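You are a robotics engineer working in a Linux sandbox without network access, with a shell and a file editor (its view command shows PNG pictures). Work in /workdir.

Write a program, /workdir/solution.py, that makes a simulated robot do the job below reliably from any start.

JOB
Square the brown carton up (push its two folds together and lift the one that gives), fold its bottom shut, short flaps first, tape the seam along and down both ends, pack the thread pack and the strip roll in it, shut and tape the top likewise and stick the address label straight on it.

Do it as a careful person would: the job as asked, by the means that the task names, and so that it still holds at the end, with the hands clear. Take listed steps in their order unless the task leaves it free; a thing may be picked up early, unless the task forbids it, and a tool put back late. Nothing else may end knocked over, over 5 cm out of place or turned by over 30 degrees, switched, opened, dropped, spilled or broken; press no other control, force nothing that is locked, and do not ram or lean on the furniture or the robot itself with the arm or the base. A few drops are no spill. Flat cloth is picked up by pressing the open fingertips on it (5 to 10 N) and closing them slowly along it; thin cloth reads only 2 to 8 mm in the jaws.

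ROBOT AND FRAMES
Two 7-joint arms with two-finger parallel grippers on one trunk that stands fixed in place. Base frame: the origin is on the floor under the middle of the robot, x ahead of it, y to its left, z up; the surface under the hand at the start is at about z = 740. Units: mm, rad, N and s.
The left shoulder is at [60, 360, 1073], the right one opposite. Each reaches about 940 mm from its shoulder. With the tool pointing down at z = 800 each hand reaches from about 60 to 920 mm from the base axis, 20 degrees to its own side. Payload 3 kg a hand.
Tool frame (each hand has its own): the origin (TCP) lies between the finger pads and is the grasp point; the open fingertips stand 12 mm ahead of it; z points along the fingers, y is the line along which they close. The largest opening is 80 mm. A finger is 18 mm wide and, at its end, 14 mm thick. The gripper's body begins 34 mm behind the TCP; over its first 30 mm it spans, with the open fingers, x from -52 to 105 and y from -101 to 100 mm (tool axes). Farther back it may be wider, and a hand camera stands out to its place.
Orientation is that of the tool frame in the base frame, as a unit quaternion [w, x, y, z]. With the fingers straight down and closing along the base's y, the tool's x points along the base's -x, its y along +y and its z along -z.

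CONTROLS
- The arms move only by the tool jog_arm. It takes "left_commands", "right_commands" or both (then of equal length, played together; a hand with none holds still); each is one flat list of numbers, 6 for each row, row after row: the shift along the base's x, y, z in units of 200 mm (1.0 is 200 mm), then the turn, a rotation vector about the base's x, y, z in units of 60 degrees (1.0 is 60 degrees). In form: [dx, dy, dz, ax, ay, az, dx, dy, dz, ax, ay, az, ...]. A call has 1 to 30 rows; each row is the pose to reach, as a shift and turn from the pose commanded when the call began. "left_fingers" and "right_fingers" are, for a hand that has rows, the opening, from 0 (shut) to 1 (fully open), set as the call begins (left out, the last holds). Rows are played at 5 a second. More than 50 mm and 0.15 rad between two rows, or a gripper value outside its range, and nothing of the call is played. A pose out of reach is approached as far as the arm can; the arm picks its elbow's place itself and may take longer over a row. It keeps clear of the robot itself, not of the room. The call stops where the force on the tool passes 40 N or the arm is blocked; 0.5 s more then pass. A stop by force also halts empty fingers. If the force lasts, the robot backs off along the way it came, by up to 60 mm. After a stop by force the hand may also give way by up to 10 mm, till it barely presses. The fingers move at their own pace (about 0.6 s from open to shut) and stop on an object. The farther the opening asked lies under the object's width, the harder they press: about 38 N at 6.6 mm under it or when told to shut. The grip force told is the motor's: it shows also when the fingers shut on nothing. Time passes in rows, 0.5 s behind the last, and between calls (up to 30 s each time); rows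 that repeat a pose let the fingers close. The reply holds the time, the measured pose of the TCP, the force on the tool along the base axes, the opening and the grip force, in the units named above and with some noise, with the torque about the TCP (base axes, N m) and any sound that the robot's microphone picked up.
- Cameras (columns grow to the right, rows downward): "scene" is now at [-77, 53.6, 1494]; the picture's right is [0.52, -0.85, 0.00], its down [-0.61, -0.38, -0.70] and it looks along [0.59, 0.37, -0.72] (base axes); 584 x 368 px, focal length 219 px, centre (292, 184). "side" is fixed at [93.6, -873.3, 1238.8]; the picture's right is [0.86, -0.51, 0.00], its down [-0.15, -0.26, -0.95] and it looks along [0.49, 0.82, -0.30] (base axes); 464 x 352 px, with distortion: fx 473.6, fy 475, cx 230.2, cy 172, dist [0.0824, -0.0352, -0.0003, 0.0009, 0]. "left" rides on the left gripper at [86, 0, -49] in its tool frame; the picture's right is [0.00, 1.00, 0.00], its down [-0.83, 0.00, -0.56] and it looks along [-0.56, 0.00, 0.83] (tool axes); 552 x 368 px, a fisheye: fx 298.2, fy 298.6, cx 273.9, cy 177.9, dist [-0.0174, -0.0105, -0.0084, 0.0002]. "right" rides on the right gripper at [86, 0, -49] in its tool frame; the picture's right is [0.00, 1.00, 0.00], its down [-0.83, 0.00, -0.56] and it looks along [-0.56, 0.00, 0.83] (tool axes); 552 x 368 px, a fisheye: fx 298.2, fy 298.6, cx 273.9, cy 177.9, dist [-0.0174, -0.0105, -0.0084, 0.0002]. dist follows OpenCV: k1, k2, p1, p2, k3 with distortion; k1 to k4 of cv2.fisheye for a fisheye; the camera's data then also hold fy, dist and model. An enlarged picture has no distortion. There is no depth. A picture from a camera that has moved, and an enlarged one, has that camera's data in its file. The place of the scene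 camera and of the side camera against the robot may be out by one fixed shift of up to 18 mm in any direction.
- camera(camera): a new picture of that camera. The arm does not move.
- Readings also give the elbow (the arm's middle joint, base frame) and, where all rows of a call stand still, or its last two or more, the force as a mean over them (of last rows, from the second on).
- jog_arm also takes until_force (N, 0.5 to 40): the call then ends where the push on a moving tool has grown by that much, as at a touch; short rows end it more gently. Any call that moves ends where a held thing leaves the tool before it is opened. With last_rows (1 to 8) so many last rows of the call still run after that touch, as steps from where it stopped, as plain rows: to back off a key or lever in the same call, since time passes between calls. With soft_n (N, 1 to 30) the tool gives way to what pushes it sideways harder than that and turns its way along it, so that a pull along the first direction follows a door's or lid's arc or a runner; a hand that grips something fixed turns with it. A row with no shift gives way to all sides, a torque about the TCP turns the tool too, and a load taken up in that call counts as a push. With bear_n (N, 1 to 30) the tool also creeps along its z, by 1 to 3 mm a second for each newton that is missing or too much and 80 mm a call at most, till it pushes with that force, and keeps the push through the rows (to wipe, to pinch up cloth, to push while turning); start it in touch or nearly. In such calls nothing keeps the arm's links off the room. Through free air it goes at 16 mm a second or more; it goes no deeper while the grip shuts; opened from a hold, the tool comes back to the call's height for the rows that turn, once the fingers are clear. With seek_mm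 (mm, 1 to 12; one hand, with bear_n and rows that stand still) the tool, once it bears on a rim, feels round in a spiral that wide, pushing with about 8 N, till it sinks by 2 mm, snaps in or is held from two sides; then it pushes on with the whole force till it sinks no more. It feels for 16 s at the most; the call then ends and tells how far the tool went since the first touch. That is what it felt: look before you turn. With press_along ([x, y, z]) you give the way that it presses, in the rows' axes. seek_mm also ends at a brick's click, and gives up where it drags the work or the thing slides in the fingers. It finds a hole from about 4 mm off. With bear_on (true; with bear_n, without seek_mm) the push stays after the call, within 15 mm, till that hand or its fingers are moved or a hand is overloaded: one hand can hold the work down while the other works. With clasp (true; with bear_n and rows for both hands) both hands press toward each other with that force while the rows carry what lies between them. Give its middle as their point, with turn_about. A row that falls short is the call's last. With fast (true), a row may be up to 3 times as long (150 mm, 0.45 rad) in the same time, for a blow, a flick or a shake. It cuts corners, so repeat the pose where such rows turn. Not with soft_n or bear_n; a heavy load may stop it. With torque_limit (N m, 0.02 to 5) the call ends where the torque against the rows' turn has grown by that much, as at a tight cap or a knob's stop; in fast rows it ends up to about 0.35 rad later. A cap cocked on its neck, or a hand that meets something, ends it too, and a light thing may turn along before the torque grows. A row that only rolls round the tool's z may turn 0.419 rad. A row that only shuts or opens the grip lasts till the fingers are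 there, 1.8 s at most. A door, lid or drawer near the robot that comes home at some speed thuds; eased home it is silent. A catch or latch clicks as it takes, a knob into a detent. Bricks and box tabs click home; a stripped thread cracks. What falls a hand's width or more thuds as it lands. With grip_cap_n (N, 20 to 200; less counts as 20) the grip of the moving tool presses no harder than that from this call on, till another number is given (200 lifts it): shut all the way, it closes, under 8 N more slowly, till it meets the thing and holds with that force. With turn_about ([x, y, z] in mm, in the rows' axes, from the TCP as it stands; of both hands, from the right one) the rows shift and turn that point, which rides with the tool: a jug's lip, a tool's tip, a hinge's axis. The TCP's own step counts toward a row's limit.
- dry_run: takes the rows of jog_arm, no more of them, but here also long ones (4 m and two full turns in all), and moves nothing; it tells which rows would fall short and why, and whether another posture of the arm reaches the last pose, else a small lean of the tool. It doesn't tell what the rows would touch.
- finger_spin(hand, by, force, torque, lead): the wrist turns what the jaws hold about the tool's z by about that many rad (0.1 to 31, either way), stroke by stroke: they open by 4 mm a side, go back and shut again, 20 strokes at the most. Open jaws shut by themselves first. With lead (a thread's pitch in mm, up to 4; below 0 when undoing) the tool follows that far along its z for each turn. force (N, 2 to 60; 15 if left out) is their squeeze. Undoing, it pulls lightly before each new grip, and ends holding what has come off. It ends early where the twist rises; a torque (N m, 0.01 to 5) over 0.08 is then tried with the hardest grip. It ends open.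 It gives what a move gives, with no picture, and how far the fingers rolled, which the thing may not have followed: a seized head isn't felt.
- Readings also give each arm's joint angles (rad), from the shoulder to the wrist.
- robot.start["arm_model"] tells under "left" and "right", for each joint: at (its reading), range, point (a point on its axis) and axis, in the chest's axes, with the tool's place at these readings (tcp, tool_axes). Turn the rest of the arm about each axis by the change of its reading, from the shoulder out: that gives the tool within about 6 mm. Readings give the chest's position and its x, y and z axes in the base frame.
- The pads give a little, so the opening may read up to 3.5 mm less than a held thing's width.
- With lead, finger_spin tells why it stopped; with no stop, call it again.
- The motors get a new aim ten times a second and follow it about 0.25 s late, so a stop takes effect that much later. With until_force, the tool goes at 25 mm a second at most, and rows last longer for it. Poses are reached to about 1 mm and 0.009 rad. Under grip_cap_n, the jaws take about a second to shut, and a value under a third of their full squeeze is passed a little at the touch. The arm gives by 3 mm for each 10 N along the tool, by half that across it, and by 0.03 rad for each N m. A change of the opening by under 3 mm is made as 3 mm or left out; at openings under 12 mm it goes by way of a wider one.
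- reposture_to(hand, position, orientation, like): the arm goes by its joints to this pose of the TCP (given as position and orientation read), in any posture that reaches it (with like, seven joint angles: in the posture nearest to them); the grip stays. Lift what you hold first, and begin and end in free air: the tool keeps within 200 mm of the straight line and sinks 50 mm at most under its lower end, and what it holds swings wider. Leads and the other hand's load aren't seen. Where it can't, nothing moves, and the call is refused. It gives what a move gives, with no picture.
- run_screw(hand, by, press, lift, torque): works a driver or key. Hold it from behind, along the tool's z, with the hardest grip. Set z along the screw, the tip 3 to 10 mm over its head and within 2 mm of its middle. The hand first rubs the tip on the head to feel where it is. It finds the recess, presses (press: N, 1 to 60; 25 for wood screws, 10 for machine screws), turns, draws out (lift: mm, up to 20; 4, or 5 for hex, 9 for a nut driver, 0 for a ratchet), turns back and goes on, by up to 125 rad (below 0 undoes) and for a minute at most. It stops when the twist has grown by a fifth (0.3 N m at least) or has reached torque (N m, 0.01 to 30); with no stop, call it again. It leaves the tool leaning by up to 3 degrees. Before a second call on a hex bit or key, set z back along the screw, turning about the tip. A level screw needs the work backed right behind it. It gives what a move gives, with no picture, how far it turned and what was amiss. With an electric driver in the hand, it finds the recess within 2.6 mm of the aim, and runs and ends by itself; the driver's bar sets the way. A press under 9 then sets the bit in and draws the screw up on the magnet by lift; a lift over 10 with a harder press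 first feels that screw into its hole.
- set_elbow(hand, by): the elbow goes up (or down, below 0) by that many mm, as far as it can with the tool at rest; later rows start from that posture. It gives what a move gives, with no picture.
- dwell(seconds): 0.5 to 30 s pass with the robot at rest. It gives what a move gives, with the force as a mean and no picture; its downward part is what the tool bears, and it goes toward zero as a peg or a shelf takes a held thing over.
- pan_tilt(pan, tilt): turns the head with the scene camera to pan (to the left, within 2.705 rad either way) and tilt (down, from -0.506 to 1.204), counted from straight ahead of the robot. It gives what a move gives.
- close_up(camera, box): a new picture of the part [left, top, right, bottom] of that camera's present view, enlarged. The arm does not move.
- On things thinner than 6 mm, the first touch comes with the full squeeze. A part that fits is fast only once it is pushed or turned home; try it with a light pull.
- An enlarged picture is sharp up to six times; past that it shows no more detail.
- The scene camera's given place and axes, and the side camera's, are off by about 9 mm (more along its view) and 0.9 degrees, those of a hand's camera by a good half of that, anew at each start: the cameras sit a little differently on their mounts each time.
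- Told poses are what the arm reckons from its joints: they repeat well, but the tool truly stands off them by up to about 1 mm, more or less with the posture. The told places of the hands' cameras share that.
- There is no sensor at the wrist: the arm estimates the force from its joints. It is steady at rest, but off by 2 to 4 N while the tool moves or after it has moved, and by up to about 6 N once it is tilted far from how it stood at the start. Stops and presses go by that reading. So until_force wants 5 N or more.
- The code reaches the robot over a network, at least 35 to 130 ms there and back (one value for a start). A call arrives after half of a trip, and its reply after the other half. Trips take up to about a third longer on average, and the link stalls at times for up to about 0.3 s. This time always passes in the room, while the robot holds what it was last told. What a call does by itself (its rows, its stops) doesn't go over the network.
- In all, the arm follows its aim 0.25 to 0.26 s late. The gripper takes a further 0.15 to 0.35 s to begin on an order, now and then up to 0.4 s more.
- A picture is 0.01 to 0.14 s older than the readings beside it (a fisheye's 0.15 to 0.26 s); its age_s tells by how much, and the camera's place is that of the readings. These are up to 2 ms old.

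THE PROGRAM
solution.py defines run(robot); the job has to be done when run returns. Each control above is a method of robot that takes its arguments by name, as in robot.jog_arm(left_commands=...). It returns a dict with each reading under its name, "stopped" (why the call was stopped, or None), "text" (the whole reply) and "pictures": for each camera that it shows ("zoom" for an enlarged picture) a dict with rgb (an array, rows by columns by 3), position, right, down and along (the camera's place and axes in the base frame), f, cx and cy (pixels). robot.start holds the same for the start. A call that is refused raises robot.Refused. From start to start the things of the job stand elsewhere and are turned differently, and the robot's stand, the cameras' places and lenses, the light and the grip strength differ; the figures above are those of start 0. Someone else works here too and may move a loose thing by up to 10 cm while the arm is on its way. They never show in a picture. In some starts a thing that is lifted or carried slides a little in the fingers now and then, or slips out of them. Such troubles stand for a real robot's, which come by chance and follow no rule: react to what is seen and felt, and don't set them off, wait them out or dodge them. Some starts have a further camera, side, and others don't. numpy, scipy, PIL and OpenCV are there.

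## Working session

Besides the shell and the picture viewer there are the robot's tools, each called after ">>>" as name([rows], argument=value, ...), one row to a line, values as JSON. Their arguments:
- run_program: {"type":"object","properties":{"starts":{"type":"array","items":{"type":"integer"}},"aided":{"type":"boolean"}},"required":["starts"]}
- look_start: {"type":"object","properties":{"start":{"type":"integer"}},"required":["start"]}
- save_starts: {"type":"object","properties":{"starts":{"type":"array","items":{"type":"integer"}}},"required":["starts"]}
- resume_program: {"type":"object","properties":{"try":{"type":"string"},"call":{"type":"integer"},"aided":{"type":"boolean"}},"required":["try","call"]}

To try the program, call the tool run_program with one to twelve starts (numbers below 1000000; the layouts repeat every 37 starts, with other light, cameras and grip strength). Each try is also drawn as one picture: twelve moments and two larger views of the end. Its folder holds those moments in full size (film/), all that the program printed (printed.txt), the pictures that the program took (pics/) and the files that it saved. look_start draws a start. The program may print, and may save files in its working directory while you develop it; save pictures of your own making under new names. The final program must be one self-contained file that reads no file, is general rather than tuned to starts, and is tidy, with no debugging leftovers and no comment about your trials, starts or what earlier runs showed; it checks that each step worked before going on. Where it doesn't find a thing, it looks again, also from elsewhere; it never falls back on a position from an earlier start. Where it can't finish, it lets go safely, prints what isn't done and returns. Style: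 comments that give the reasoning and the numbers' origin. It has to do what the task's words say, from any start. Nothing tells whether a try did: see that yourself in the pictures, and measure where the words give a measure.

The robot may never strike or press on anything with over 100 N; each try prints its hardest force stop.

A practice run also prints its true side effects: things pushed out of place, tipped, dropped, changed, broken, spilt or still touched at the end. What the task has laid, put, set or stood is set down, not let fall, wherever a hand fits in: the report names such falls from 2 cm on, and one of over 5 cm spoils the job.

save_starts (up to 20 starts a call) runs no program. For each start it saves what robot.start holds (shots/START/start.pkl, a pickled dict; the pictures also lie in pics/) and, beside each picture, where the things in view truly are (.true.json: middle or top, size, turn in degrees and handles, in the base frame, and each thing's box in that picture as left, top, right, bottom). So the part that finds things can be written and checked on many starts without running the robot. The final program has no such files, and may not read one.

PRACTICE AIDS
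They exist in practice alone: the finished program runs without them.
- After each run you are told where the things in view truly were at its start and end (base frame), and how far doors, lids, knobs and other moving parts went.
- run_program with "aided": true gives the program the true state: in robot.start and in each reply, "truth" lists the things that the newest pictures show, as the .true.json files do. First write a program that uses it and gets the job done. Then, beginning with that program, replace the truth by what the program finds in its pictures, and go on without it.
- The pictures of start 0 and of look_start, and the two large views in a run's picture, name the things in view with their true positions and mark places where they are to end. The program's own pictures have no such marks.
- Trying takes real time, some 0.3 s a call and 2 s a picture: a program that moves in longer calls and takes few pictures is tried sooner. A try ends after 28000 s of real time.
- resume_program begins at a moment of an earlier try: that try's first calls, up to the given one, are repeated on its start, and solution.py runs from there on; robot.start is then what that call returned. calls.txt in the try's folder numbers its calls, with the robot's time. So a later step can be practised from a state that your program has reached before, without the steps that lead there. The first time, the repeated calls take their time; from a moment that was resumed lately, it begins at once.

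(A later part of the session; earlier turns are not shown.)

```bash
cd /workdir; cat src/b_vision.py
```

```text
# ---------------------------------------------------------------- seeing

class Camera:
    """What is learnt about one camera: the table's tint in it, and the error of its mount."""

    def __init__(self):
        self.tint = None
        self.mount = np.zeros(6)    # shift (mm) and turn (degrees) in the camera's own axes


class View:
    """A picture, with its colours counted from the grey of the table, which takes out the cast."""

    def __init__(self, picture, camera, opening=None):
        self.data, self.camera = picture, camera
        self.position = vec(*picture["position"])
        self.axes = np.column_stack([picture[k] for k in ("right", "down", "along")])
        rgb = cv2.GaussianBlur(picture["rgb"].astype(np.float32), (0, 0), 0.8) + 4    # 4 calms black
        red, green, blue = np.log(rgb).transpose(2, 0, 1)
        rows, columns = np.indices(red.shape)
        self.usable = np.ones(red.shape, np.float32)
        if opening is not None:     # a hand's picture has black corners, and its fingers from row 245 on
            aside = np.abs(columns - picture["cx"])
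            self.usable[(rows > 245) & ((aside > 1.1 * opening) | (rows > 320))] = 0
            self.usable[np.hypot(aside, rows - picture["cy"]) > 290] = 0
        colours = np.dstack([red - green, blue - green, np.log(rgb.mean(2))])
        top = self.from_above(np.dstack([colours, self.usable]), grid((340, 900), (-450, 450), 8), TABLE)
        table = top[top[..., 3] > 0.99][:, :3]
        if camera.tint is None:
            camera.tint = np.median(table[:, :2], axis=0)
        grey = table[np.abs(table[:, :2] - camera.tint).max(1) < 0.12, 2]
        level = np.median(grey if len(grey) > 50 else colours[..., 2])
        self.red, self.blue, self.light = (colours - (*camera.tint, level)).astype(np.float32).transpose(2, 0, 1)

    def seen_from(self, points):
        """Points in the camera's axes."""
        mount = self.camera.mount
        return ((points - self.position) @ self.axes - mount[:3]) @ Rotation.from_rotvec(
            np.radians(mount[3:])).as_matrix()

    def pixels(self, points):
        x, y, z = np.moveaxis(self.seen_from(points), -1, 0)
        d = self.data
        if d.get("model") == "fisheye":
            r = np.hypot(x, y) + 1e-9
            t = np.minimum(np.arctan2(r, z), 1.3)
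            scale = t * np.polyval([*d["dist"][::-1], 1], t * t) / r
        else:
            scale = 1 / np.maximum(z, 1)
        return np.stack([d["cx"] + d["f"] * x * scale, d["cy"] + d.get("fy", d["f"]) * y * scale], -1)

    def from_above(self, image, cells, height):
        """The image as it lies on a level plane; zero where the camera doesn't see."""
        return sample(image, self.pixels(np.dstack([cells, np.full(cells.shape[:2], height)])))

    def likeness(self, colour):
        """From -1 (not that colour) to 1; 0 where the picture can't tell."""
        return np.clip(np.min(colour(self), axis=0), -1, 1) * self.usable


def grid(xs, ys, pitch):
    return np.dstack(np.meshgrid(np.arange(*xs, pitch), np.arange(*ys, pitch), indexing="ij")).astype(float)


def sample(image, pixels):
    pixels = np.clip(pixels, -9, 9999).astype(np.float32)
    return cv2.remap(image.astype(np.float32), pixels[..., 0], pixels[..., 1], cv2.INTER_LINEAR)


# Each limit lies about half way between the thing's (red, blue) and what surrounds it: table (0, 0),
# card (0.2, -0.3), the gun's red (0.95, -0.1), its tape (0.37, -0.65), pack (0.7, 0.55), roll (0.7, -1.5).
def brown(v):
    return (v.red - 0.10) / 0.05, (v.red - v.blue - 0.27) / 0.1, (0.55 - v.red) / 0.05


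def card(v):
    """Brown, or the pale brown (0.09, -0.1) of an upright face that catches the light."""
    return ((v.red - 0.05) / 0.04, (v.red - v.blue - np.interp(v.light, (-0.6, -0.25), (0.27, 0.14))) / 0.1,
            (0.55 - v.red) / 0.05)


def red(v):
    return (v.red + 0.35 * v.blue - 0.50) / 0.1, (0.25 - v.blue) / 0.1, (v.blue + 0.7) / 0.1


def handle_red(v):
    """The gun's handle from near by, along with its highlights, which are paler."""
    return (v.red + 0.8 * v.blue - 0.25) / 0.1, (0.25 - v.blue) / 0.1


def red_or_tape(v):
    return (v.red - 0.42 - np.minimum(v.blue + 0.3, 0)) / 0.1, (v.blue + 1.0) / 0.1, (0.25 - v.blue) / 0.1


def purple(v):
    return (v.red - 0.30) / 0.1, (v.blue - 0.22) / 0.1


def orange(v):
    return (v.red - 0.42) / 0.1, (-0.65 - v.blue) / 0.1


def white(v):
    """The label against its feeder (0.35 and -0.9 in light), with the print wiped out."""
    return (cv2.morphologyEx(v.light, cv2.MORPH_CLOSE, np.ones((5, 5))) + 0.2) / 0.15,


def paper(v):
    """The label against the carton too."""
    return *white(v), (0.09 - v.red) / 0.04


def search(view, colour, solids, around, reach, yaws, plate=None):
    """Slides the thing's silhouette over a top view: the place that is most its colour inside and least
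    so in a rim around. Gives that place and a mark that is 1 for a perfect match. A `plate` on one side
    of the thing hides it from that side."""
    pitch = 3
    height = np.mean([s[:, 2].mean() for s in solids])
    half = int(2 * np.abs(np.vstack(solids)[:, :2]).max() / pitch) + 12
    pad = reach + half * pitch
    cells = grid(*[(c - p, c + p) for c, p in zip(around[:2], np.broadcast_to(pad, 2))], pitch)
    top = view.from_above(view.likeness(colour), cells, height)
    eye, best = view.position, (None, -np.inf)
    for yaw in yaws:
        inside = np.zeros((2 * half + 1,) * 2, np.uint8)
        for solid in solids if plate is None else (*solids, plate):
            rays = placed(solid, (*around[:2], yaw)) - eye
            flat = (eye + rays * (height - eye[2]) / rays[:, 2:])[:, :2] - around[:2]
            if solid is not plate or np.linalg.det(rays[:3]) < 0:
                cv2.fillConvexPoly(inside, cv2.convexHull(np.rint(flat[:, ::-1] / pitch + half).astype(np.int32)),
                                   int(solid is not plate))
        rim = cv2.dilate(inside, np.ones((9, 9))) - inside
        marks = cv2.matchTemplate(top, np.float32(inside / inside.sum() - rim / rim.sum()) / 2, cv2.TM_CCORR)
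        i, j = np.unravel_index(marks.argmax(), marks.shape)
        if marks[i, j] > best[1]:
            best = vec(*cells[i + half, j + half], yaw), marks[i, j]
    return best


def outline(view, solids):
    """Points on the silhouette of several convex solids, as weights on their stacked corners, with the
    silhouette's outward direction in the picture."""
    corners = np.vstack(solids)
    local = view.seen_from(corners)
    flat = local[:, :2] / np.maximum(local[:, 2:], 1)
    hulls, first = [], 0
    for solid in solids:
        hulls.append(first + cv2.convexHull(np.float32(flat[first:first + len(solid)] * 1000),
                                            returnPoints=False)[:, 0])
        first += len(solid)
    start, end = np.concatenate(hulls), np.concatenate([np.roll(h, -1) for h in hulls])
    count = np.ceil(np.linalg.norm(flat[end] - flat[start], axis=1) * view.data["f"] / 4).astype(int).clip(1, 80)
    share = np.concatenate([(np.arange(n) + 0.5) / n for n in count])[:, None]
    start, end = np.repeat(start, count), np.repeat(end, count)
    weights = np.eye(len(corners))[start] * (1 - share) + np.eye(len(corners))[end] * share

    def outward(along):
        return along[:, ::-1] * (1, -1) / (np.linalg.norm(along, axis=1, keepdims=True) + 1e-12)

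    points = weights @ local
    beyond = points[:, :2] / np.maximum(points[:, 2:], 1) + outward(flat[end] - flat[start]) * 3 / view.data["f"]
    free = points[:, 2] > 20
    for hull in hulls:
        normals = outward(flat[np.roll(hull, -1)] - flat[hull])
        free &= (beyond @ normals.T - (flat[hull] * normals).sum(1)).max(1) > 0
    points = weights @ corners
    normals = outward(view.pixels(points + 0.01 * (corners[end] - corners[start])) - view.pixels(points))
    free &= sample(view.usable, view.pixels(points)[None])[0] > 0.99
    return weights[free], normals[free]


def fit(views, colour, shape, guess, doubt, spans=(16, 12, 8, 5, 4, 4)):
    """Bends the numbers in `guess` till the silhouette of shape(numbers) lies on the colour's edges in all
    views; `doubt` is how far each may be off. Gives them and the share of the outline that matches."""
    maps = [view.likeness(colour) for view in views]
    numbers, doubt, share = np.array(guess, float), np.array(doubt, float), 0.0
    for span in spans:
        solids, edges, total = shape(numbers), [], 0
        offsets = np.arange(-span, span + 0.1, 0.25)
        for view, likeness in zip(views, maps):
            weights, normals = outline(view, solids)
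            if len(weights):
                pixels = view.pixels(weights @ np.vstack(solids))
                # Summed up from inside to outside, the likeness peaks on the edge.
                sums = sample(likeness, pixels[:, None] + normals[:, None] * offsets[:, None]).cumsum(1)
                found = (sums.max(1) - sums[:, 0] > 3) & (sums.max(1) - sums[:, -1] > 3)
                target = (pixels * normals).sum(1) + offsets[sums.argmax(1)] + 0.125
                edges.append((view, weights[found], normals[found], target[found]))
                total += len(weights)

        def misses(values):
            corners = np.vstack(shape(values))
            return np.concatenate([(v.pixels(w @ corners) * n).sum(1) - t for v, w, n, t in edges] or [[]])

        for _ in range(3):
            miss = misses(numbers)
            slopes = np.column_stack([(misses(numbers + 0.01 * e) - miss) / 0.01 for e in np.eye(len(numbers))])
            # Neighbouring points err alike, so each counts a tenth; far-off ones count less still.
            trust = 0.1 / (1 + (miss / (span / 4)) ** 2)
            numbers = numbers - np.linalg.solve(slopes.T * trust @ slopes + np.diag(doubt ** -2),
                                                slopes.T * trust @ miss + (numbers - guess) / doubt ** 2)
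        share = (np.abs(misses(numbers)) < 2).sum() / max(total, 30)
    return numbers, share


def rigid(solids):
    return lambda place: [placed(s, place) for s in solids]
```

>>> run_program(starts=[2997,3008,3012,3013,3016,3019,3020,3025,3027,3029,3031,3033])

```text
start 2997: the program ran to its end; ended at 1173 s after 601 calls; force stops 0; side effects: none; picture: runs/126_start2997/film.png
truly, at the start (base frame, mm): brown carton middle [638.0, 61.0, 742.0], turned -74.0 degrees; thread pack middle [651.0, 403.0, 765.0], turned 15.0 degrees; brown carton inside top [600.0, 50.0, 813.0], turned -74.0 degrees; strip roll middle [630.0, 268.0, 765.0], turned 160.0 degrees; address label middle [785.0, 252.0, 815.0], turned -79.0 degrees; brown carton back bottom flap middle [599.0, -96.0, 751.0], turned to 0.0 degrees (shut 90.0, open 0.0); brown carton front bottom flap middle [560.0, 39.0, 742.0], turned to 0.0 degrees (shut 90.0, open 0.0); brown carton right bottom flap middle [611.0, -124.0, 744.0], turned to -0.0 degrees (shut 90.0, open 0.0); brown carton left bottom flap middle [555.0, 69.0, 748.0], turned to 0.0 degrees (shut 90.0, open 0.0); brown carton back wall middle [677.0, -73.0, 751.0], turned to 178.0 degrees (shut 90.0, open 0.0); brown carton right wall middle [686.0, -102.0, 744.0], turned to 2.0 degrees (shut 90.0, open 0.0); brown carton left wall middle [629.0, 90.0, 748.0], turned to 2.0 degrees (shut 90.0, open 0.0); label feeder middle [810.0, 257.0, 777.0], turned -79.0 degrees; brown carton back top flap middle [755.0, -50.0, 751.0], turned to 0.0 degrees (shut 90.0, open 0.0); brown carton right top flap middle [760.0, -80.0, 744.0], turned to -0.0 degrees (shut 90.0, open 0.0); brown carton left top flap middle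 [704.0, 112.0, 748.0], turned to 0.0 degrees (shut 90.0, open 0.0)
truly, at the end (base frame, mm): brown carton middle [437.0, 133.0, 787.0], turned 1.0 degrees; thread pack middle [483.0, 74.0, 772.0], turned 3.0 degrees; brown carton inside top [439.0, 61.0, 748.0], turned 1.0 degrees; strip roll middle [397.0, 48.0, 772.0], turned -138.0 degrees; address label middle [422.0, 89.0, 835.0], turned -88.0 degrees; brown carton front top flap middle [438.0, 97.0, 833.0], turned to 90.3 degrees (shut 90.0, open 0.0); brown carton left top flap middle [374.0, 60.0, 829.0], turned to 89.9 degrees (shut 90.0, open 0.0); brown carton right top flap middle [506.0, 62.0, 829.0], turned to 89.9 degrees (shut 90.0, open 0.0); brown carton back top flap middle [442.0, 25.0, 833.0], turned to 90.2 degrees (shut 90.0, open 0.0); brown carton left wall middle [338.0, 59.0, 787.0], turned to 88.7 degrees (shut 90.0, open 0.0); brown carton front bottom flap middle [438.0, 97.0, 742.0], turned to 90.0 degrees (shut 90.0, open 0.0); brown carton right wall middle [542.0, 64.0, 787.0], turned to 88.7 degrees (shut 90.0, open 0.0); brown carton left bottom flap middle [374.0, 60.0, 745.0], turned to 89.7 degrees (shut 90.0, open 0.0)
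truly, parts that move: brown carton back bottom flap turns from 90 (shut) to 0 (open) degrees: 0 at the start, -0.2 to 90.5 on the way, 90 at the end; brown carton front bottom flap turns from 90 (shut) to 0 (open) degrees: 0 at the start, 0 to 90.4 on the way, 90 at the end; brown carton right bottom flap turns from 90 (shut) to 0 (open) degrees: -0 at the start, -0 to 161 on the way, 89.7 at the end; brown carton left bottom flap turns from 90 (shut) to 0 (open) degrees: 0 at the start, 0 to 169.5 on the way, 89.7 at the end; brown carton back wall turns from 90 (shut) to 0 (open) degrees: 178 at the start, 45.8 to 178 on the way, 91.3 at the end; brown carton right wall turns from 90 (shut) to 0 (open) degrees: 2 at the start, 2 to 134.2 on the way, 88.7 at the end; brown carton left wall turns from 90 (shut) to 0 (open) degrees: 2 at the start, 2 to 134.2 on the way, 88.7 at the end; brown carton back top flap turns from 90 (shut) to 0 (open) degrees: 0 at the start, -97.9 to 90.3 on the way, 90.2 at the end
The carton is packed, taped and labelled.

start 3008: the program ran to its end; ended at 1147 s after 555 calls; force stops 0; side effects: none; picture: runs/126_start3008/film.png
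truly, at the start (base frame, mm): brown carton middle [698.0, 28.0, 742.0], turned -114.0 degrees; thread pack middle [635.0, 248.0, 765.0], turned -116.0 degrees; brown carton inside top [662.0, 44.0, 813.0], turned -114.0 degrees; strip roll middle [763.0, 218.0, 765.0], turned 64.0 degrees; address label middle [773.0, 365.0, 815.0], turned -80.0 degrees; brown carton right bottom flap middle [559.0, -96.0, 744.0], turned to -0.0 degrees (shut 90.0, open 0.0); brown carton back bottom flap middle [567.0, -67.0, 751.0], turned to 0.0 degrees (shut 90.0, open 0.0); brown carton back wall middle [642.0, -100.0, 751.0], turned to 178.0 degrees (shut 90.0, open 0.0); brown carton back top flap middle [716.0, -132.0, 751.0], turned to 0.0 degrees (shut 90.0, open 0.0); brown carton front bottom flap middle [624.0, 61.0, 742.0], turned to 0.0 degrees (shut 90.0, open 0.0); brown carton left bottom flap middle [640.0, 87.0, 748.0], turned to 0.0 degrees (shut 90.0, open 0.0); brown carton left wall middle [711.0, 56.0, 748.0], turned to 2.0 degrees (shut 90.0, open 0.0); brown carton front top flap middle [773.0, -5.0, 742.0], turned to 0.0 degrees (shut 90.0, open 0.0); brown carton left top flap middle [781.0, 25.0, 748.0], turned to 0.0 degrees (shut 90.0, open 0.0); label feeder middle [799.0, 369.0, 777.0], turned -80.0 degrees; red tape gun middle [811.0, -401.0, 769.0], turned 1.0 degrees
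truly, at the end (base frame, mm): brown carton middle [451.0, 132.0, 856.0], turned -180.0 degrees; thread pack middle [640.0, 303.0, 765.0], turned -180.0 degrees; brown carton inside top [451.0, 61.0, 896.0], turned -180.0 degrees; strip roll middle [763.0, 218.0, 765.0], turned 64.0 degrees; address label middle [773.0, 365.0, 815.0], turned -80.0 degrees; brown carton front bottom flap middle [451.0, 105.0, 925.0], turned to 49.9 degrees (shut 90.0, open 0.0); brown carton right bottom flap middle [383.0, 60.0, 895.0], turned to 95.0 degrees (shut 90.0, open 0.0); brown carton left bottom flap middle [516.0, 61.0, 898.0], turned to 91.1 degrees (shut 90.0, open 0.0); brown carton right wall middle [348.0, 60.0, 856.0], turned to 88.9 degrees (shut 90.0, open 0.0); brown carton back bottom flap middle [448.0, 16.0, 925.0], turned to 49.8 degrees (shut 90.0, open 0.0); brown carton front top flap middle [451.0, 133.0, 775.0], turned to -0.3 degrees (shut 90.0, open 0.0); brown carton left wall middle [551.0, 61.0, 856.0], turned to 88.9 degrees (shut 90.0, open 0.0); brown carton back wall middle [449.0, -11.0, 856.0], turned to 91.1 degrees (shut 90.0, open 0.0); brown carton right top flap middle [348.0, 61.0, 779.0], turned to 0.0 degrees (shut 90.0, open 0.0)
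truly, parts that move: brown carton right bottom flap turns from 90 (shut) to 0 (open) degrees: -0 at the start, -0 to 168.7 on the way, 95 at the end; brown carton back bottom flap turns from 90 (shut) to 0 (open) degrees: 0 at the start, -0.1 to 90.2 on the way, 49.8 at the end; brown carton back wall turns from 90 (shut) to 0 (open) degrees: 178 at the start, 45.5 to 178 on the way, 91.1 at the end; brown carton back top flap turns from 90 (shut) to 0 (open) degrees: 0 at the start, 0 to 0.6 on the way, 0.6 at the end; brown carton front bottom flap turns from 90 (shut) to 0 (open) degrees: 0 at the start, 0 to 90.4 on the way, 49.9 at the end; brown carton left bottom flap turns from 90 (shut) to 0 (open) degrees: 0 at the start, 0 to 162.1 on the way, 91.1 at the end; brown carton left wall turns from 90 (shut) to 0 (open) degrees: 2 at the start, 2 to 134.5 on the way, 88.9 at the end; brown carton front top flap turns from 90 (shut) to 0 (open) degrees: 0 at the start, -0.3 to 0.4 on the way, -0.3 at the end
Stopped: the tape gun doesn't get back onto its plate. Not done: tape the bottom; turn the carton upright; spread the top's long flaps; pack the thread pack; pack the strip roll; fold the top shut; tape the top; stick the label on.

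start 3012: the program ran to its end; ended at 1399 s after 717 calls; force stops 0; side effects: none; picture: runs/126_start3012/film.png
truly, at the start (base frame, mm): brown carton middle [565.0, 38.0, 742.0], turned -90.0 degrees; thread pack middle [479.0, 334.0, 765.0], turned -77.0 degrees; brown carton inside top [525.0, 38.0, 813.0], turned -90.0 degrees; strip roll middle [562.0, 255.0, 765.0], turned -103.0 degrees; address label middle [686.0, 256.0, 815.0], turned -78.0 degrees; brown carton back bottom flap middle [483.0, -102.0, 751.0], turned to 0.0 degrees (shut 90.0, open 0.0); brown carton front bottom flap middle [483.0, 38.0, 742.0], turned to 0.0 degrees (shut 90.0, open 0.0); brown carton left bottom flap middle [487.0, 68.0, 748.0], turned to 0.0 degrees (shut 90.0, open 0.0); brown carton back wall middle [565.0, -102.0, 751.0], turned to 178.0 degrees (shut 90.0, open 0.0); label feeder middle [711.0, 261.0, 777.0], turned -78.0 degrees; brown carton left wall middle [565.0, 68.0, 748.0], turned to 2.0 degrees (shut 90.0, open 0.0); brown carton back top flap middle [646.0, -102.0, 751.0], turned to 0.0 degrees (shut 90.0, open 0.0); brown carton front top flap middle [646.0, 38.0, 742.0], turned to 0.0 degrees (shut 90.0, open 0.0); brown carton left top flap middle [642.0, 68.0, 748.0], turned to 0.0 degrees (shut 90.0, open 0.0); carton leaflet middle [782.0, -50.0, 873.0], turned -92.0 degrees
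truly, at the end (base frame, mm): brown carton middle [452.0, 134.0, 787.0], turned 1.0 degrees; thread pack middle [490.0, 72.0, 772.0], turned 1.0 degrees; brown carton inside top [452.0, 62.0, 748.0], turned 1.0 degrees; strip roll middle [409.0, 50.0, 772.0], turned 107.0 degrees; address label middle [438.0, 91.0, 835.0], turned -89.0 degrees; brown carton front top flap middle [452.0, 99.0, 833.0], turned to 90.3 degrees (shut 90.0, open 0.0); brown carton left top flap middle [387.0, 62.0, 829.0], turned to 89.9 degrees (shut 90.0, open 0.0); brown carton right top flap middle [519.0, 63.0, 829.0], turned to 89.9 degrees (shut 90.0, open 0.0); brown carton back top flap middle [454.0, 26.0, 833.0], turned to 90.2 degrees (shut 90.0, open 0.0); brown carton left wall middle [351.0, 61.0, 787.0], turned to 89.5 degrees (shut 90.0, open 0.0); brown carton front bottom flap middle [452.0, 99.0, 742.0], turned to 90.0 degrees (shut 90.0, open 0.0); brown carton right wall middle [555.0, 63.0, 787.0], turned to 89.5 degrees (shut 90.0, open 0.0); label feeder middle [711.0, 261.0, 777.0], turned -78.0 degrees; orange border strip middle [562.0, -610.0, 751.0], turned -91.0 degrees; brown carton left bottom flap middle [387.0, 62.0, 745.0], turned to 89.7 degrees (shut 90.0, open 0.0)
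truly, parts that move: brown carton back bottom flap turns from 90 (shut) to 0 (open) degrees: 0 at the start, -0.1 to 90.6 on the way, 90 at the end; brown carton front bottom flap turns from 90 (shut) to 0 (open) degrees: 0 at the start, 0 to 90.6 on the way, 90 at the end; brown carton left bottom flap turns from 90 (shut) to 0 (open) degrees: 0 at the start, 0 to 168.8 on the way, 89.7 at the end; brown carton back wall turns from 90 (shut) to 0 (open) degrees: 178 at the start, 45.9 to 178 on the way, 90.5 at the end; brown carton left wall turns from 90 (shut) to 0 (open) degrees: 2 at the start, 2 to 134.1 on the way, 89.5 at the end; brown carton back top flap turns from 90 (shut) to 0 (open) degrees: 0 at the start, -98.4 to 90.3 on the way, 90.2 at the end; brown carton front top flap turns from 90 (shut) to 0 (open) degrees: 0 at the start, -97.9 to 90.3 on the way, 90.3 at the end; brown carton left top flap turns from 90 (shut) to 0 (open) degrees: 0 at the start, 0 to 112.2 on the way, 89.9 at the end
The carton is packed, taped and labelled.

start 3013: the program ran to its end; ended at 1041 s after 551 calls; force stops 0; side effects: none; picture: runs/126_start3013/film.png
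truly, at the start (base frame, mm): thread pack middle [524.0, 247.0, 765.0], turned 58.0 degrees; brown carton inside top [663.0, 112.0, 813.0], turned -126.0 degrees; strip roll middle [687.0, 449.0, 765.0], turned -175.0 degrees; address label middle [794.0, 378.0, 815.0], turned -86.0 degrees; brown carton right wall middle [594.0, -48.0, 744.0], turned to 2.0 degrees (shut 90.0, open 0.0); brown carton back wall middle [612.0, -24.0, 751.0], turned to 178.0 degrees (shut 90.0, open 0.0); brown carton right bottom flap middle [532.0, -2.0, 744.0], turned to -0.0 degrees (shut 90.0, open 0.0); brown carton back bottom flap middle [547.0, 24.0, 751.0], turned to 0.0 degrees (shut 90.0, open 0.0); brown carton back top flap middle [678.0, -72.0, 751.0], turned to 0.0 degrees (shut 90.0, open 0.0); red tape gun middle [661.0, -310.0, 769.0], turned 11.0 degrees; brown carton front bottom flap middle [629.0, 137.0, 742.0], turned to 0.0 degrees (shut 90.0, open 0.0); brown carton front top flap middle [760.0, 41.0, 742.0], turned to 0.0 degrees (shut 90.0, open 0.0); brown carton left wall middle [713.0, 113.0, 748.0], turned to 2.0 degrees (shut 90.0, open 0.0); brown carton left bottom flap middle [650.0, 159.0, 748.0], turned to 0.0 degrees (shut 90.0, open 0.0); brown carton left top flap middle [775.0, 68.0, 748.0], turned to 0.0 degrees (shut 90.0, open 0.0); carton leaflet middle [958.0, -10.0, 873.0], turned -92.0 degrees
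truly, at the end (base frame, mm): brown carton middle [447.0, 140.0, 787.0], turned 0.0 degrees; thread pack middle [489.0, 78.0, 772.0], turned 0.0 degrees; brown carton inside top [446.0, 68.0, 748.0], turned 0.0 degrees; strip roll middle [404.0, 56.0, 773.0], turned 24.0 degrees; address label middle [794.0, 378.0, 815.0], turned -86.0 degrees; brown carton front top flap middle [447.0, 113.0, 856.0], turned to 49.0 degrees (shut 90.0, open 0.0); brown carton left top flap middle [381.0, 69.0, 831.0], turned to 87.5 degrees (shut 90.0, open 0.0); brown carton right top flap middle [514.0, 67.0, 831.0], turned to 87.6 degrees (shut 90.0, open 0.0); brown carton back top flap middle [449.0, 23.0, 856.0], turned to 49.4 degrees (shut 90.0, open 0.0); brown carton left wall middle [346.0, 68.0, 787.0], turned to 88.8 degrees (shut 90.0, open 0.0); brown carton front bottom flap middle [447.0, 104.0, 742.0], turned to 90.1 degrees (shut 90.0, open 0.0); brown carton left bottom flap middle [382.0, 69.0, 745.0], turned to 89.7 degrees (shut 90.0, open 0.0)
truly, parts that move: brown carton right wall turns from 90 (shut) to 0 (open) degrees: 2 at the start, 2 to 134.1 on the way, 88.8 at the end; brown carton back wall turns from 90 (shut) to 0 (open) degrees: 178 at the start, 45.9 to 178 on the way, 91.2 at the end; brown carton right bottom flap turns from 90 (shut) to 0 (open) degrees: -0 at the start, -0 to 161.4 on the way, 89.9 at the end; brown carton back bottom flap turns from 90 (shut) to 0 (open) degrees: 0 at the start, -0.2 to 90.5 on the way, 90.1 at the end; brown carton back top flap turns from 90 (shut) to 0 (open) degrees: 0 at the start, -98.2 to 90.3 on the way, 49.4 at the end; brown carton front bottom flap turns from 90 (shut) to 0 (open) degrees: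 0 at the start, 0 to 90.5 on the way, 90.1 at the end; brown carton front top flap turns from 90 (shut) to 0 (open) degrees: 0 at the start, -98.8 to 90.3 on the way, 49 at the end; brown carton left wall turns from 90 (shut) to 0 (open) degrees: 2 at the start, 2 to 134.1 on the way, 88.8 at the end
Stopped: the tape doesn't stick to the carton's end. Not done: tape the top; stick the label on.

start 3016: the program ran to its end; ended at 1200 s after 629 calls; force stops 0; side effects: none; picture: runs/126_start3016/film.png
truly, at the start (base frame, mm): brown carton middle [581.0, 113.0, 742.0], turned -53.0 degrees; thread pack middle [668.0, 348.0, 765.0], turned -64.0 degrees; brown carton inside top [550.0, 89.0, 813.0], turned -53.0 degrees; strip roll middle [538.0, 301.0, 765.0], turned 15.0 degrees; address label middle [868.0, 304.0, 815.0], turned -80.0 degrees; brown carton left bottom flap middle [501.0, 91.0, 748.0], turned to 0.0 degrees (shut 90.0, open 0.0); brown carton front bottom flap middle [516.0, 64.0, 742.0], turned to 0.0 degrees (shut 90.0, open 0.0); brown carton back bottom flap middle [601.0, -47.0, 751.0], turned to 0.0 degrees (shut 90.0, open 0.0); brown carton right bottom flap middle [622.0, -69.0, 744.0], turned to -0.0 degrees (shut 90.0, open 0.0); brown carton left wall middle [563.0, 137.0, 748.0], turned to 2.0 degrees (shut 90.0, open 0.0); brown carton back wall middle [666.0, 2.0, 751.0], turned to 178.0 degrees (shut 90.0, open 0.0); brown carton right wall middle [684.0, -23.0, 744.0], turned to 2.0 degrees (shut 90.0, open 0.0); brown carton left top flap middle [625.0, 184.0, 748.0], turned to 0.0 degrees (shut 90.0, open 0.0)
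truly, at the end (base frame, mm): brown carton middle [448.0, 133.0, 787.0], turned 0.0 degrees; thread pack middle [492.0, 73.0, 772.0], turned 0.0 degrees; brown carton inside top [449.0, 61.0, 748.0], turned 0.0 degrees; strip roll middle [405.0, 50.0, 772.0], turned -136.0 degrees; address label middle [434.0, 90.0, 835.0], turned -90.0 degrees; brown carton front top flap middle [449.0, 97.0, 833.0], turned to 90.2 degrees (shut 90.0, open 0.0); brown carton left top flap middle [384.0, 61.0, 829.0], turned to 89.9 degrees (shut 90.0, open 0.0); brown carton right top flap middle [516.0, 61.0, 829.0], turned to 89.9 degrees (shut 90.0, open 0.0); brown carton back top flap middle [451.0, 25.0, 833.0], turned to 90.2 degrees (shut 90.0, open 0.0); brown carton left wall middle [348.0, 61.0, 787.0], turned to 88.9 degrees (shut 90.0, open 0.0); brown carton front bottom flap middle [449.0, 97.0, 742.0], turned to 90.0 degrees (shut 90.0, open 0.0); brown carton right wall middle [552.0, 62.0, 787.0], turned to 88.9 degrees (shut 90.0, open 0.0); brown carton left bottom flap middle [384.0, 61.0, 745.0], turned to 89.7 degrees (shut 90.0, open 0.0)
truly, parts that move: brown carton left bottom flap turns from 90 (shut) to 0 (open) degrees: 0 at the start, 0 to 170 on the way, 89.7 at the end; brown carton front bottom flap turns from 90 (shut) to 0 (open) degrees: 0 at the start, 0 to 90.4 on the way, 90 at the end; brown carton back bottom flap turns from 90 (shut) to 0 (open) degrees: 0 at the start, -0.1 to 90.5 on the way, 90 at the end; brown carton right bottom flap turns from 90 (shut) to 0 (open) degrees: -0 at the start, -0.1 to 161 on the way, 89.7 at the end; brown carton left wall turns from 90 (shut) to 0 (open) degrees: 2 at the start, 2 to 134 on the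 way, 88.9 at the end; brown carton back wall turns from 90 (shut) to 0 (open) degrees: 178 at the start, 46 to 178 on the way, 91.1 at the end; brown carton right wall turns from 90 (shut) to 0 (open) degrees: 2 at the start, 2 to 134 on the way, 88.9 at the end; brown carton left top flap turns from 90 (shut) to 0 (open) degrees: 0 at the start, 0 to 110.5 on the way, 89.9 at the end
The carton is packed, taped and labelled.

start 3019: the program ran to its end; ended at 1091 s after 579 calls; force stops 0; side effects: none; picture: runs/126_start3019/film.png
truly, at the start (base frame, mm): brown carton middle [723.0, 24.0, 742.0], turned -90.0 degrees; thread pack middle [601.0, 247.0, 765.0], turned 115.0 degrees; brown carton inside top [683.0, 24.0, 813.0], turned -90.0 degrees; strip roll middle [772.0, 213.0, 765.0], turned 8.0 degrees; address label middle [815.0, 361.0, 815.0], turned -81.0 degrees; brown carton right bottom flap middle [645.0, -146.0, 744.0], turned to -0.0 degrees (shut 90.0, open 0.0); brown carton back bottom flap middle [641.0, -116.0, 751.0], turned to 0.0 degrees (shut 90.0, open 0.0); red tape gun middle [684.0, -318.0, 769.0], turned 12.0 degrees; brown carton right wall middle [722.0, -146.0, 744.0], turned to 2.0 degrees (shut 90.0, open 0.0); brown carton back wall middle [722.0, -116.0, 751.0], turned to 178.0 degrees (shut 90.0, open 0.0); brown carton back top flap middle [803.0, -116.0, 751.0], turned to 0.0 degrees (shut 90.0, open 0.0); brown carton front bottom flap middle [641.0, 24.0, 742.0], turned to 0.0 degrees (shut 90.0, open 0.0); brown carton left bottom flap middle [645.0, 54.0, 748.0], turned to 0.0 degrees (shut 90.0, open 0.0); brown carton left wall middle [723.0, 54.0, 748.0], turned to 2.0 degrees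 (shut 90.0, open 0.0); brown carton front top flap middle [804.0, 24.0, 742.0], turned to 0.0 degrees (shut 90.0, open 0.0); brown carton left top flap middle [800.0, 54.0, 748.0], turned to 0.0 degrees (shut 90.0, open 0.0)
truly, at the end (base frame, mm): brown carton middle [454.0, 129.0, 856.0], turned -179.0 degrees; thread pack middle [686.0, 332.0, 765.0], turned 180.0 degrees; brown carton inside top [455.0, 57.0, 896.0], turned -179.0 degrees; strip roll middle [772.0, 213.0, 765.0], turned 8.0 degrees; address label middle [815.0, 361.0, 815.0], turned -81.0 degrees; brown carton front bottom flap middle [454.0, 93.0, 902.0], turned to 90.5 degrees (shut 90.0, open 0.0); brown carton right bottom flap middle [388.0, 55.0, 895.0], turned to 95.0 degrees (shut 90.0, open 0.0); brown carton left bottom flap middle [520.0, 59.0, 896.0], turned to 93.0 degrees (shut 90.0, open 0.0); brown carton right wall middle [352.0, 55.0, 856.0], turned to 89.1 degrees (shut 90.0, open 0.0); brown carton front top flap middle [454.0, 129.0, 775.0], turned to -0.2 degrees (shut 90.0, open 0.0); brown carton back bottom flap middle [454.0, 21.0, 902.0], turned to 90.6 degrees (shut 90.0, open 0.0); brown carton left wall middle [556.0, 59.0, 856.0], turned to 89.1 degrees (shut 90.0, open 0.0); brown carton back wall middle [455.0, -15.0, 856.0], turned to 90.9 degrees (shut 90.0, open 0.0); brown carton right top flap middle [352.0, 55.0, 779.0], turned to 0.0 degrees (shut 90.0, open 0.0)
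truly, parts that move: brown carton right bottom flap turns from 90 (shut) to 0 (open) degrees: -0 at the start, -0 to 169.4 on the way, 95 at the end; brown carton back bottom flap turns from 90 (shut) to 0 (open) degrees: 0 at the start, -0.2 to 90.7 on the way, 90.6 at the end; brown carton right wall turns from 90 (shut) to 0 (open) degrees: 2 at the start, 2 to 134.7 on the way, 89.1 at the end; brown carton back wall turns from 90 (shut) to 0 (open) degrees: 178 at the start, 45.3 to 178 on the way, 90.9 at the end; brown carton back top flap turns from 90 (shut) to 0 (open) degrees: 0 at the start, -0.2 to 1.8 on the way, 1 at the end; brown carton front bottom flap turns from 90 (shut) to 0 (open) degrees: 0 at the start, 0 to 90.5 on the way, 90.5 at the end; brown carton left bottom flap turns from 90 (shut) to 0 (open) degrees: 0 at the start, 0 to 161.5 on the way, 93 at the end; brown carton left wall turns from 90 (shut) to 0 (open) degrees: 2 at the start, 2 to 134.7 on the way, 89.1 at the end
Stopped: the tape gun doesn't get back onto its plate. Not done: tape the bottom; turn the carton upright; spread the top's long flaps; pack the thread pack; pack the strip roll; fold the top shut; tape the top; stick the label on.

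start 3020: the program ran to its end; ended at 1498 s after 762 calls; force stops 0; side effects: none; picture: runs/126_start3020/film.png
truly, at the start (base frame, mm): brown carton middle [692.0, 36.0, 742.0], turned -120.0 degrees; thread pack middle [605.0, 313.0, 765.0], turned -172.0 degrees; brown carton inside top [658.0, 56.0, 813.0], turned -120.0 degrees; strip roll middle [739.0, 280.0, 765.0], turned -11.0 degrees; address label middle [845.0, 362.0, 815.0], turned -73.0 degrees; brown carton right bottom flap middle [539.0, -71.0, 744.0], turned to -0.0 degrees (shut 90.0, open 0.0); brown carton back bottom flap middle [551.0, -43.0, 751.0], turned to 0.0 degrees (shut 90.0, open 0.0); brown carton back wall middle [621.0, -84.0, 751.0], turned to 178.0 degrees (shut 90.0, open 0.0); brown carton back top flap middle [691.0, -126.0, 751.0], turned to 0.0 degrees (shut 90.0, open 0.0); brown carton front bottom flap middle [622.0, 77.0, 742.0], turned to 0.0 degrees (shut 90.0, open 0.0); brown carton left bottom flap middle [641.0, 101.0, 748.0], turned to 0.0 degrees (shut 90.0, open 0.0); brown carton left wall middle [707.0, 62.0, 748.0], turned to 2.0 degrees (shut 90.0, open 0.0); brown carton front top flap middle [762.0, -5.0, 742.0], turned to 0.0 degrees (shut 90.0, open 0.0); brown carton left top flap middle [774.0, 23.0, 748.0], turned to 0.0 degrees (shut 90.0, open 0.0); red tape gun middle [737.0, -338.0, 769.0], turned 11.0 degrees
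truly, at the end (base frame, mm): brown carton middle [444.0, 135.0, 787.0], turned -1.0 degrees; thread pack middle [487.0, 75.0, 772.0], turned 180.0 degrees; brown carton inside top [443.0, 64.0, 748.0], turned -1.0 degrees; strip roll middle [402.0, 53.0, 772.0], turned -174.0 degrees; address label middle [428.0, 93.0, 835.0], turned -91.0 degrees; brown carton front top flap middle [444.0, 100.0, 833.0], turned to 90.3 degrees (shut 90.0, open 0.0); brown carton left top flap middle [378.0, 66.0, 829.0], turned to 89.9 degrees (shut 90.0, open 0.0); brown carton right top flap middle [511.0, 62.0, 829.0], turned to 89.9 degrees (shut 90.0, open 0.0); brown carton back top flap middle [445.0, 27.0, 833.0], turned to 90.2 degrees (shut 90.0, open 0.0); brown carton left wall middle [343.0, 65.0, 787.0], turned to 88.7 degrees (shut 90.0, open 0.0); brown carton front bottom flap middle [444.0, 100.0, 742.0], turned to 90.0 degrees (shut 90.0, open 0.0); brown carton right wall middle [546.0, 62.0, 787.0], turned to 88.7 degrees (shut 90.0, open 0.0); brown carton left bottom flap middle [378.0, 66.0, 745.0], turned to 89.7 degrees (shut 90.0, open 0.0)
truly, parts that move: brown carton right bottom flap turns from 90 (shut) to 0 (open) degrees: -0 at the start, -0 to 169.4 on the way, 89.9 at the end; brown carton back bottom flap turns from 90 (shut) to 0 (open) degrees: 0 at the start, 0 to 90.6 on the way, 90 at the end; brown carton back wall turns from 90 (shut) to 0 (open) degrees: 178 at the start, 45.6 to 178 on the way, 91.3 at the end; brown carton back top flap turns from 90 (shut) to 0 (open) degrees: 0 at the start, -98.4 to 90.3 on the way, 90.2 at the end; brown carton front bottom flap turns from 90 (shut) to 0 (open) degrees: 0 at the start, 0 to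 90.4 on the way, 90 at the end; brown carton left bottom flap turns from 90 (shut) to 0 (open) degrees: 0 at the start, 0 to 162.1 on the way, 89.7 at the end; brown carton left wall turns from 90 (shut) to 0 (open) degrees: 2 at the start, 2 to 134.4 on the way, 88.7 at the end; brown carton front top flap turns from 90 (shut) to 0 (open) degrees: 0 at the start, -98.8 to 90.3 on the way, 90.3 at the end
The carton is packed, taped and labelled.

start 3025: the program ran to its end; ended at 1305 s after 679 calls; force stops 0; side effects: none; picture: runs/126_start3025/film.png
truly, at the start (base frame, mm): brown carton middle [547.0, 28.0, 742.0], turned -80.0 degrees; thread pack middle [573.0, 335.0, 765.0], turned 64.0 degrees; brown carton inside top [508.0, 21.0, 813.0], turned -80.0 degrees; strip roll middle [603.0, 213.0, 765.0], turned -172.0 degrees; address label middle [716.0, 272.0, 815.0], turned -89.0 degrees; brown carton back bottom flap middle [492.0, -124.0, 751.0], turned to 0.0 degrees (shut 90.0, open 0.0); brown carton front bottom flap middle [467.0, 14.0, 742.0], turned to 0.0 degrees (shut 90.0, open 0.0); brown carton back wall middle [572.0, -109.0, 751.0], turned to 178.0 degrees (shut 90.0, open 0.0); brown carton left bottom flap middle [465.0, 44.0, 748.0], turned to 0.0 degrees (shut 90.0, open 0.0); brown carton right bottom flap middle [501.0, -153.0, 744.0], turned to -0.0 degrees (shut 90.0, open 0.0); brown carton left wall middle [542.0, 58.0, 748.0], turned to 2.0 degrees (shut 90.0, open 0.0); brown carton right wall middle [577.0, -139.0, 744.0], turned to 2.0 degrees (shut 90.0, open 0.0); brown carton back top flap middle [652.0, -95.0, 751.0], turned to 0.0 degrees (shut 90.0, open 0.0); brown carton front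 top flap middle [627.0, 43.0, 742.0], turned to 0.0 degrees (shut 90.0, open 0.0); brown carton left top flap middle [618.0, 72.0, 748.0], turned to 0.0 degrees (shut 90.0, open 0.0); brown carton right top flap middle [653.0, -125.0, 744.0], turned to -0.0 degrees (shut 90.0, open 0.0)
truly, at the end (base frame, mm): brown carton middle [445.0, 136.0, 787.0], turned 1.0 degrees; thread pack middle [487.0, 76.0, 772.0], turned 0.0 degrees; brown carton inside top [446.0, 64.0, 748.0], turned 1.0 degrees; strip roll middle [404.0, 53.0, 772.0], turned 38.0 degrees; address label middle [436.0, 94.0, 835.0], turned -89.0 degrees; brown carton front top flap middle [445.0, 100.0, 833.0], turned to 90.3 degrees (shut 90.0, open 0.0); brown carton left top flap middle [380.0, 63.0, 829.0], turned to 89.9 degrees (shut 90.0, open 0.0); red tape gun middle [616.0, -390.0, 769.0], turned -9.0 degrees; brown carton right top flap middle [512.0, 65.0, 829.0], turned to 89.9 degrees (shut 90.0, open 0.0); brown carton back top flap middle [447.0, 28.0, 833.0], turned to 90.2 degrees (shut 90.0, open 0.0); brown carton left wall middle [344.0, 62.0, 787.0], turned to 89.5 degrees (shut 90.0, open 0.0); brown carton front bottom flap middle [445.0, 100.0, 742.0], turned to 90.0 degrees (shut 90.0, open 0.0); brown carton right wall middle [548.0, 66.0, 787.0], turned to 89.5 degrees (shut 90.0, open 0.0); orange border strip middle [562.0, -610.0, 751.0], turned -91.0 degrees; brown carton left bottom flap middle [380.0, 63.0, 745.0], turned to 89.7 degrees (shut 90.0, open 0.0)
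truly, parts that move: brown carton back bottom flap turns from 90 (shut) to 0 (open) degrees: 0 at the start, -0.1 to 90.7 on the way, 90 at the end; brown carton front bottom flap turns from 90 (shut) to 0 (open) degrees: 0 at the start, 0 to 90.6 on the way, 90 at the end; brown carton back wall turns from 90 (shut) to 0 (open) degrees: 178 at the start, 45.5 to 178 on the way, 90.5 at the end; brown carton left bottom flap turns from 90 (shut) to 0 (open) degrees: 0 at the start, 0 to 162.1 on the way, 89.7 at the end; brown carton right bottom flap turns from 90 (shut) to 0 (open) degrees: -0 at the start, -0 to 170.3 on the way, 89.7 at the end; brown carton left wall turns from 90 (shut) to 0 (open) degrees: 2 at the start, 2 to 134.5 on the way, 89.5 at the end; brown carton right wall turns from 90 (shut) to 0 (open) degrees: 2 at the start, 2 to 134.5 on the way, 89.5 at the end; brown carton back top flap turns from 90 (shut) to 0 (open) degrees: 0 at the start, -97.9 to 90.3 on the way, 90.2 at the end
The carton is packed, taped and labelled.

start 3027: the program ran to its end; ended at 1269 s after 647 calls; force stops 0; side effects: none; picture: runs/126_start3027/film.png
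truly, at the start (base frame, mm): brown carton middle [584.0, 145.0, 742.0], turned -73.0 degrees; thread pack middle [716.0, 277.0, 765.0], turned -72.0 degrees; brown carton inside top [546.0, 133.0, 813.0], turned -73.0 degrees; strip roll middle [606.0, 427.0, 765.0], turned -39.0 degrees; address label middle [822.0, 322.0, 815.0], turned -112.0 degrees; brown carton back bottom flap middle [548.0, -13.0, 751.0], turned to 0.0 degrees (shut 90.0, open 0.0); brown carton right bottom flap middle [560.0, -40.0, 744.0], turned to -0.0 degrees (shut 90.0, open 0.0); brown carton front bottom flap middle [507.0, 121.0, 742.0], turned to 0.0 degrees (shut 90.0, open 0.0); brown carton back wall middle [626.0, 11.0, 751.0], turned to 178.0 degrees (shut 90.0, open 0.0); brown carton left bottom flap middle [501.0, 151.0, 748.0], turned to 0.0 degrees (shut 90.0, open 0.0); brown carton right wall middle [634.0, -18.0, 744.0], turned to 2.0 degrees (shut 90.0, open 0.0); brown carton left wall middle [575.0, 174.0, 748.0], turned to 2.0 degrees (shut 90.0, open 0.0); brown carton left top flap middle [649.0, 197.0, 748.0], turned to 0.0 degrees (shut 90.0, open 0.0); brown carton back top flap middle [703.0, 35.0, 751.0], turned to 0.0 degrees (shut 90.0, open 0.0); brown carton right top flap middle [708.0, 5.0, 744.0], turned to -0.0 degrees (shut 90.0, open 0.0); brown carton front top flap middle [662.0, 169.0, 742.0], turned to 0.0 degrees (shut 90.0, open 0.0)
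truly, at the end (base frame, mm): brown carton middle [441.0, 146.0, 787.0], turned 8.0 degrees; thread pack middle [490.0, 88.0, 772.0], turned 7.0 degrees; brown carton inside top [451.0, 75.0, 748.0], turned 8.0 degrees; strip roll middle [411.0, 58.0, 772.0], turned 162.0 degrees; address label middle [433.0, 104.0, 835.0], turned -82.0 degrees; brown carton front top flap middle [446.0, 111.0, 833.0], turned to 90.3 degrees (shut 90.0, open 0.0); brown carton left top flap middle [387.0, 67.0, 829.0], turned to 89.9 degrees (shut 90.0, open 0.0); brown carton right top flap middle [518.0, 84.0, 829.0], turned to 89.9 degrees (shut 90.0, open 0.0); brown carton back top flap middle [458.0, 40.0, 833.0], turned to 90.2 degrees (shut 90.0, open 0.0); brown carton left wall middle [351.0, 61.0, 787.0], turned to 89.2 degrees (shut 90.0, open 0.0); brown carton front bottom flap middle [446.0, 111.0, 742.0], turned to 90.0 degrees (shut 90.0, open 0.0); brown carton right wall middle [553.0, 89.0, 787.0], turned to 89.2 degrees (shut 90.0, open 0.0); red tape gun middle [663.0, -273.0, 769.0], turned 29.0 degrees; brown carton left bottom flap middle [387.0, 67.0, 745.0], turned to 89.7 degrees (shut 90.0, open 0.0); brown carton right bottom flap middle [518.0, 84.0, 745.0], turned to 89.7 degrees (shut 90.0, open 0.0)
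truly, parts that move: brown carton back bottom flap turns from 90 (shut) to 0 (open) degrees: 0 at the start, 0 to 90.6 on the way, 90 at the end; brown carton right bottom flap turns from 90 (shut) to 0 (open) degrees: -0 at the start, -0 to 163.8 on the way, 89.7 at the end; brown carton front bottom flap turns from 90 (shut) to 0 (open) degrees: 0 at the start, 0 to 90.5 on the way, 90 at the end; brown carton back wall turns from 90 (shut) to 0 (open) degrees: 178 at the start, 46.1 to 178 on the way, 90.8 at the end; brown carton left bottom flap turns from 90 (shut) to 0 (open) degrees: 0 at the start, 0 to 166.3 on the way, 89.7 at the end; brown carton right wall turns from 90 (shut) to 0 (open) degrees: 2 at the start, 2 to 133.9 on the way, 89.2 at the end; brown carton left wall turns from 90 (shut) to 0 (open) degrees: 2 at the start, 2 to 133.9 on the way, 89.2 at the end; brown carton left top flap turns from 90 (shut) to 0 (open) degrees: 0 at the start, 0 to 111 on the way, 89.9 at the end
The carton is packed, taped and labelled.

start 3029: the program ran to its end; ended at 1188 s after 599 calls; force stops 0; side effects: none; picture: runs/126_start3029/film.png
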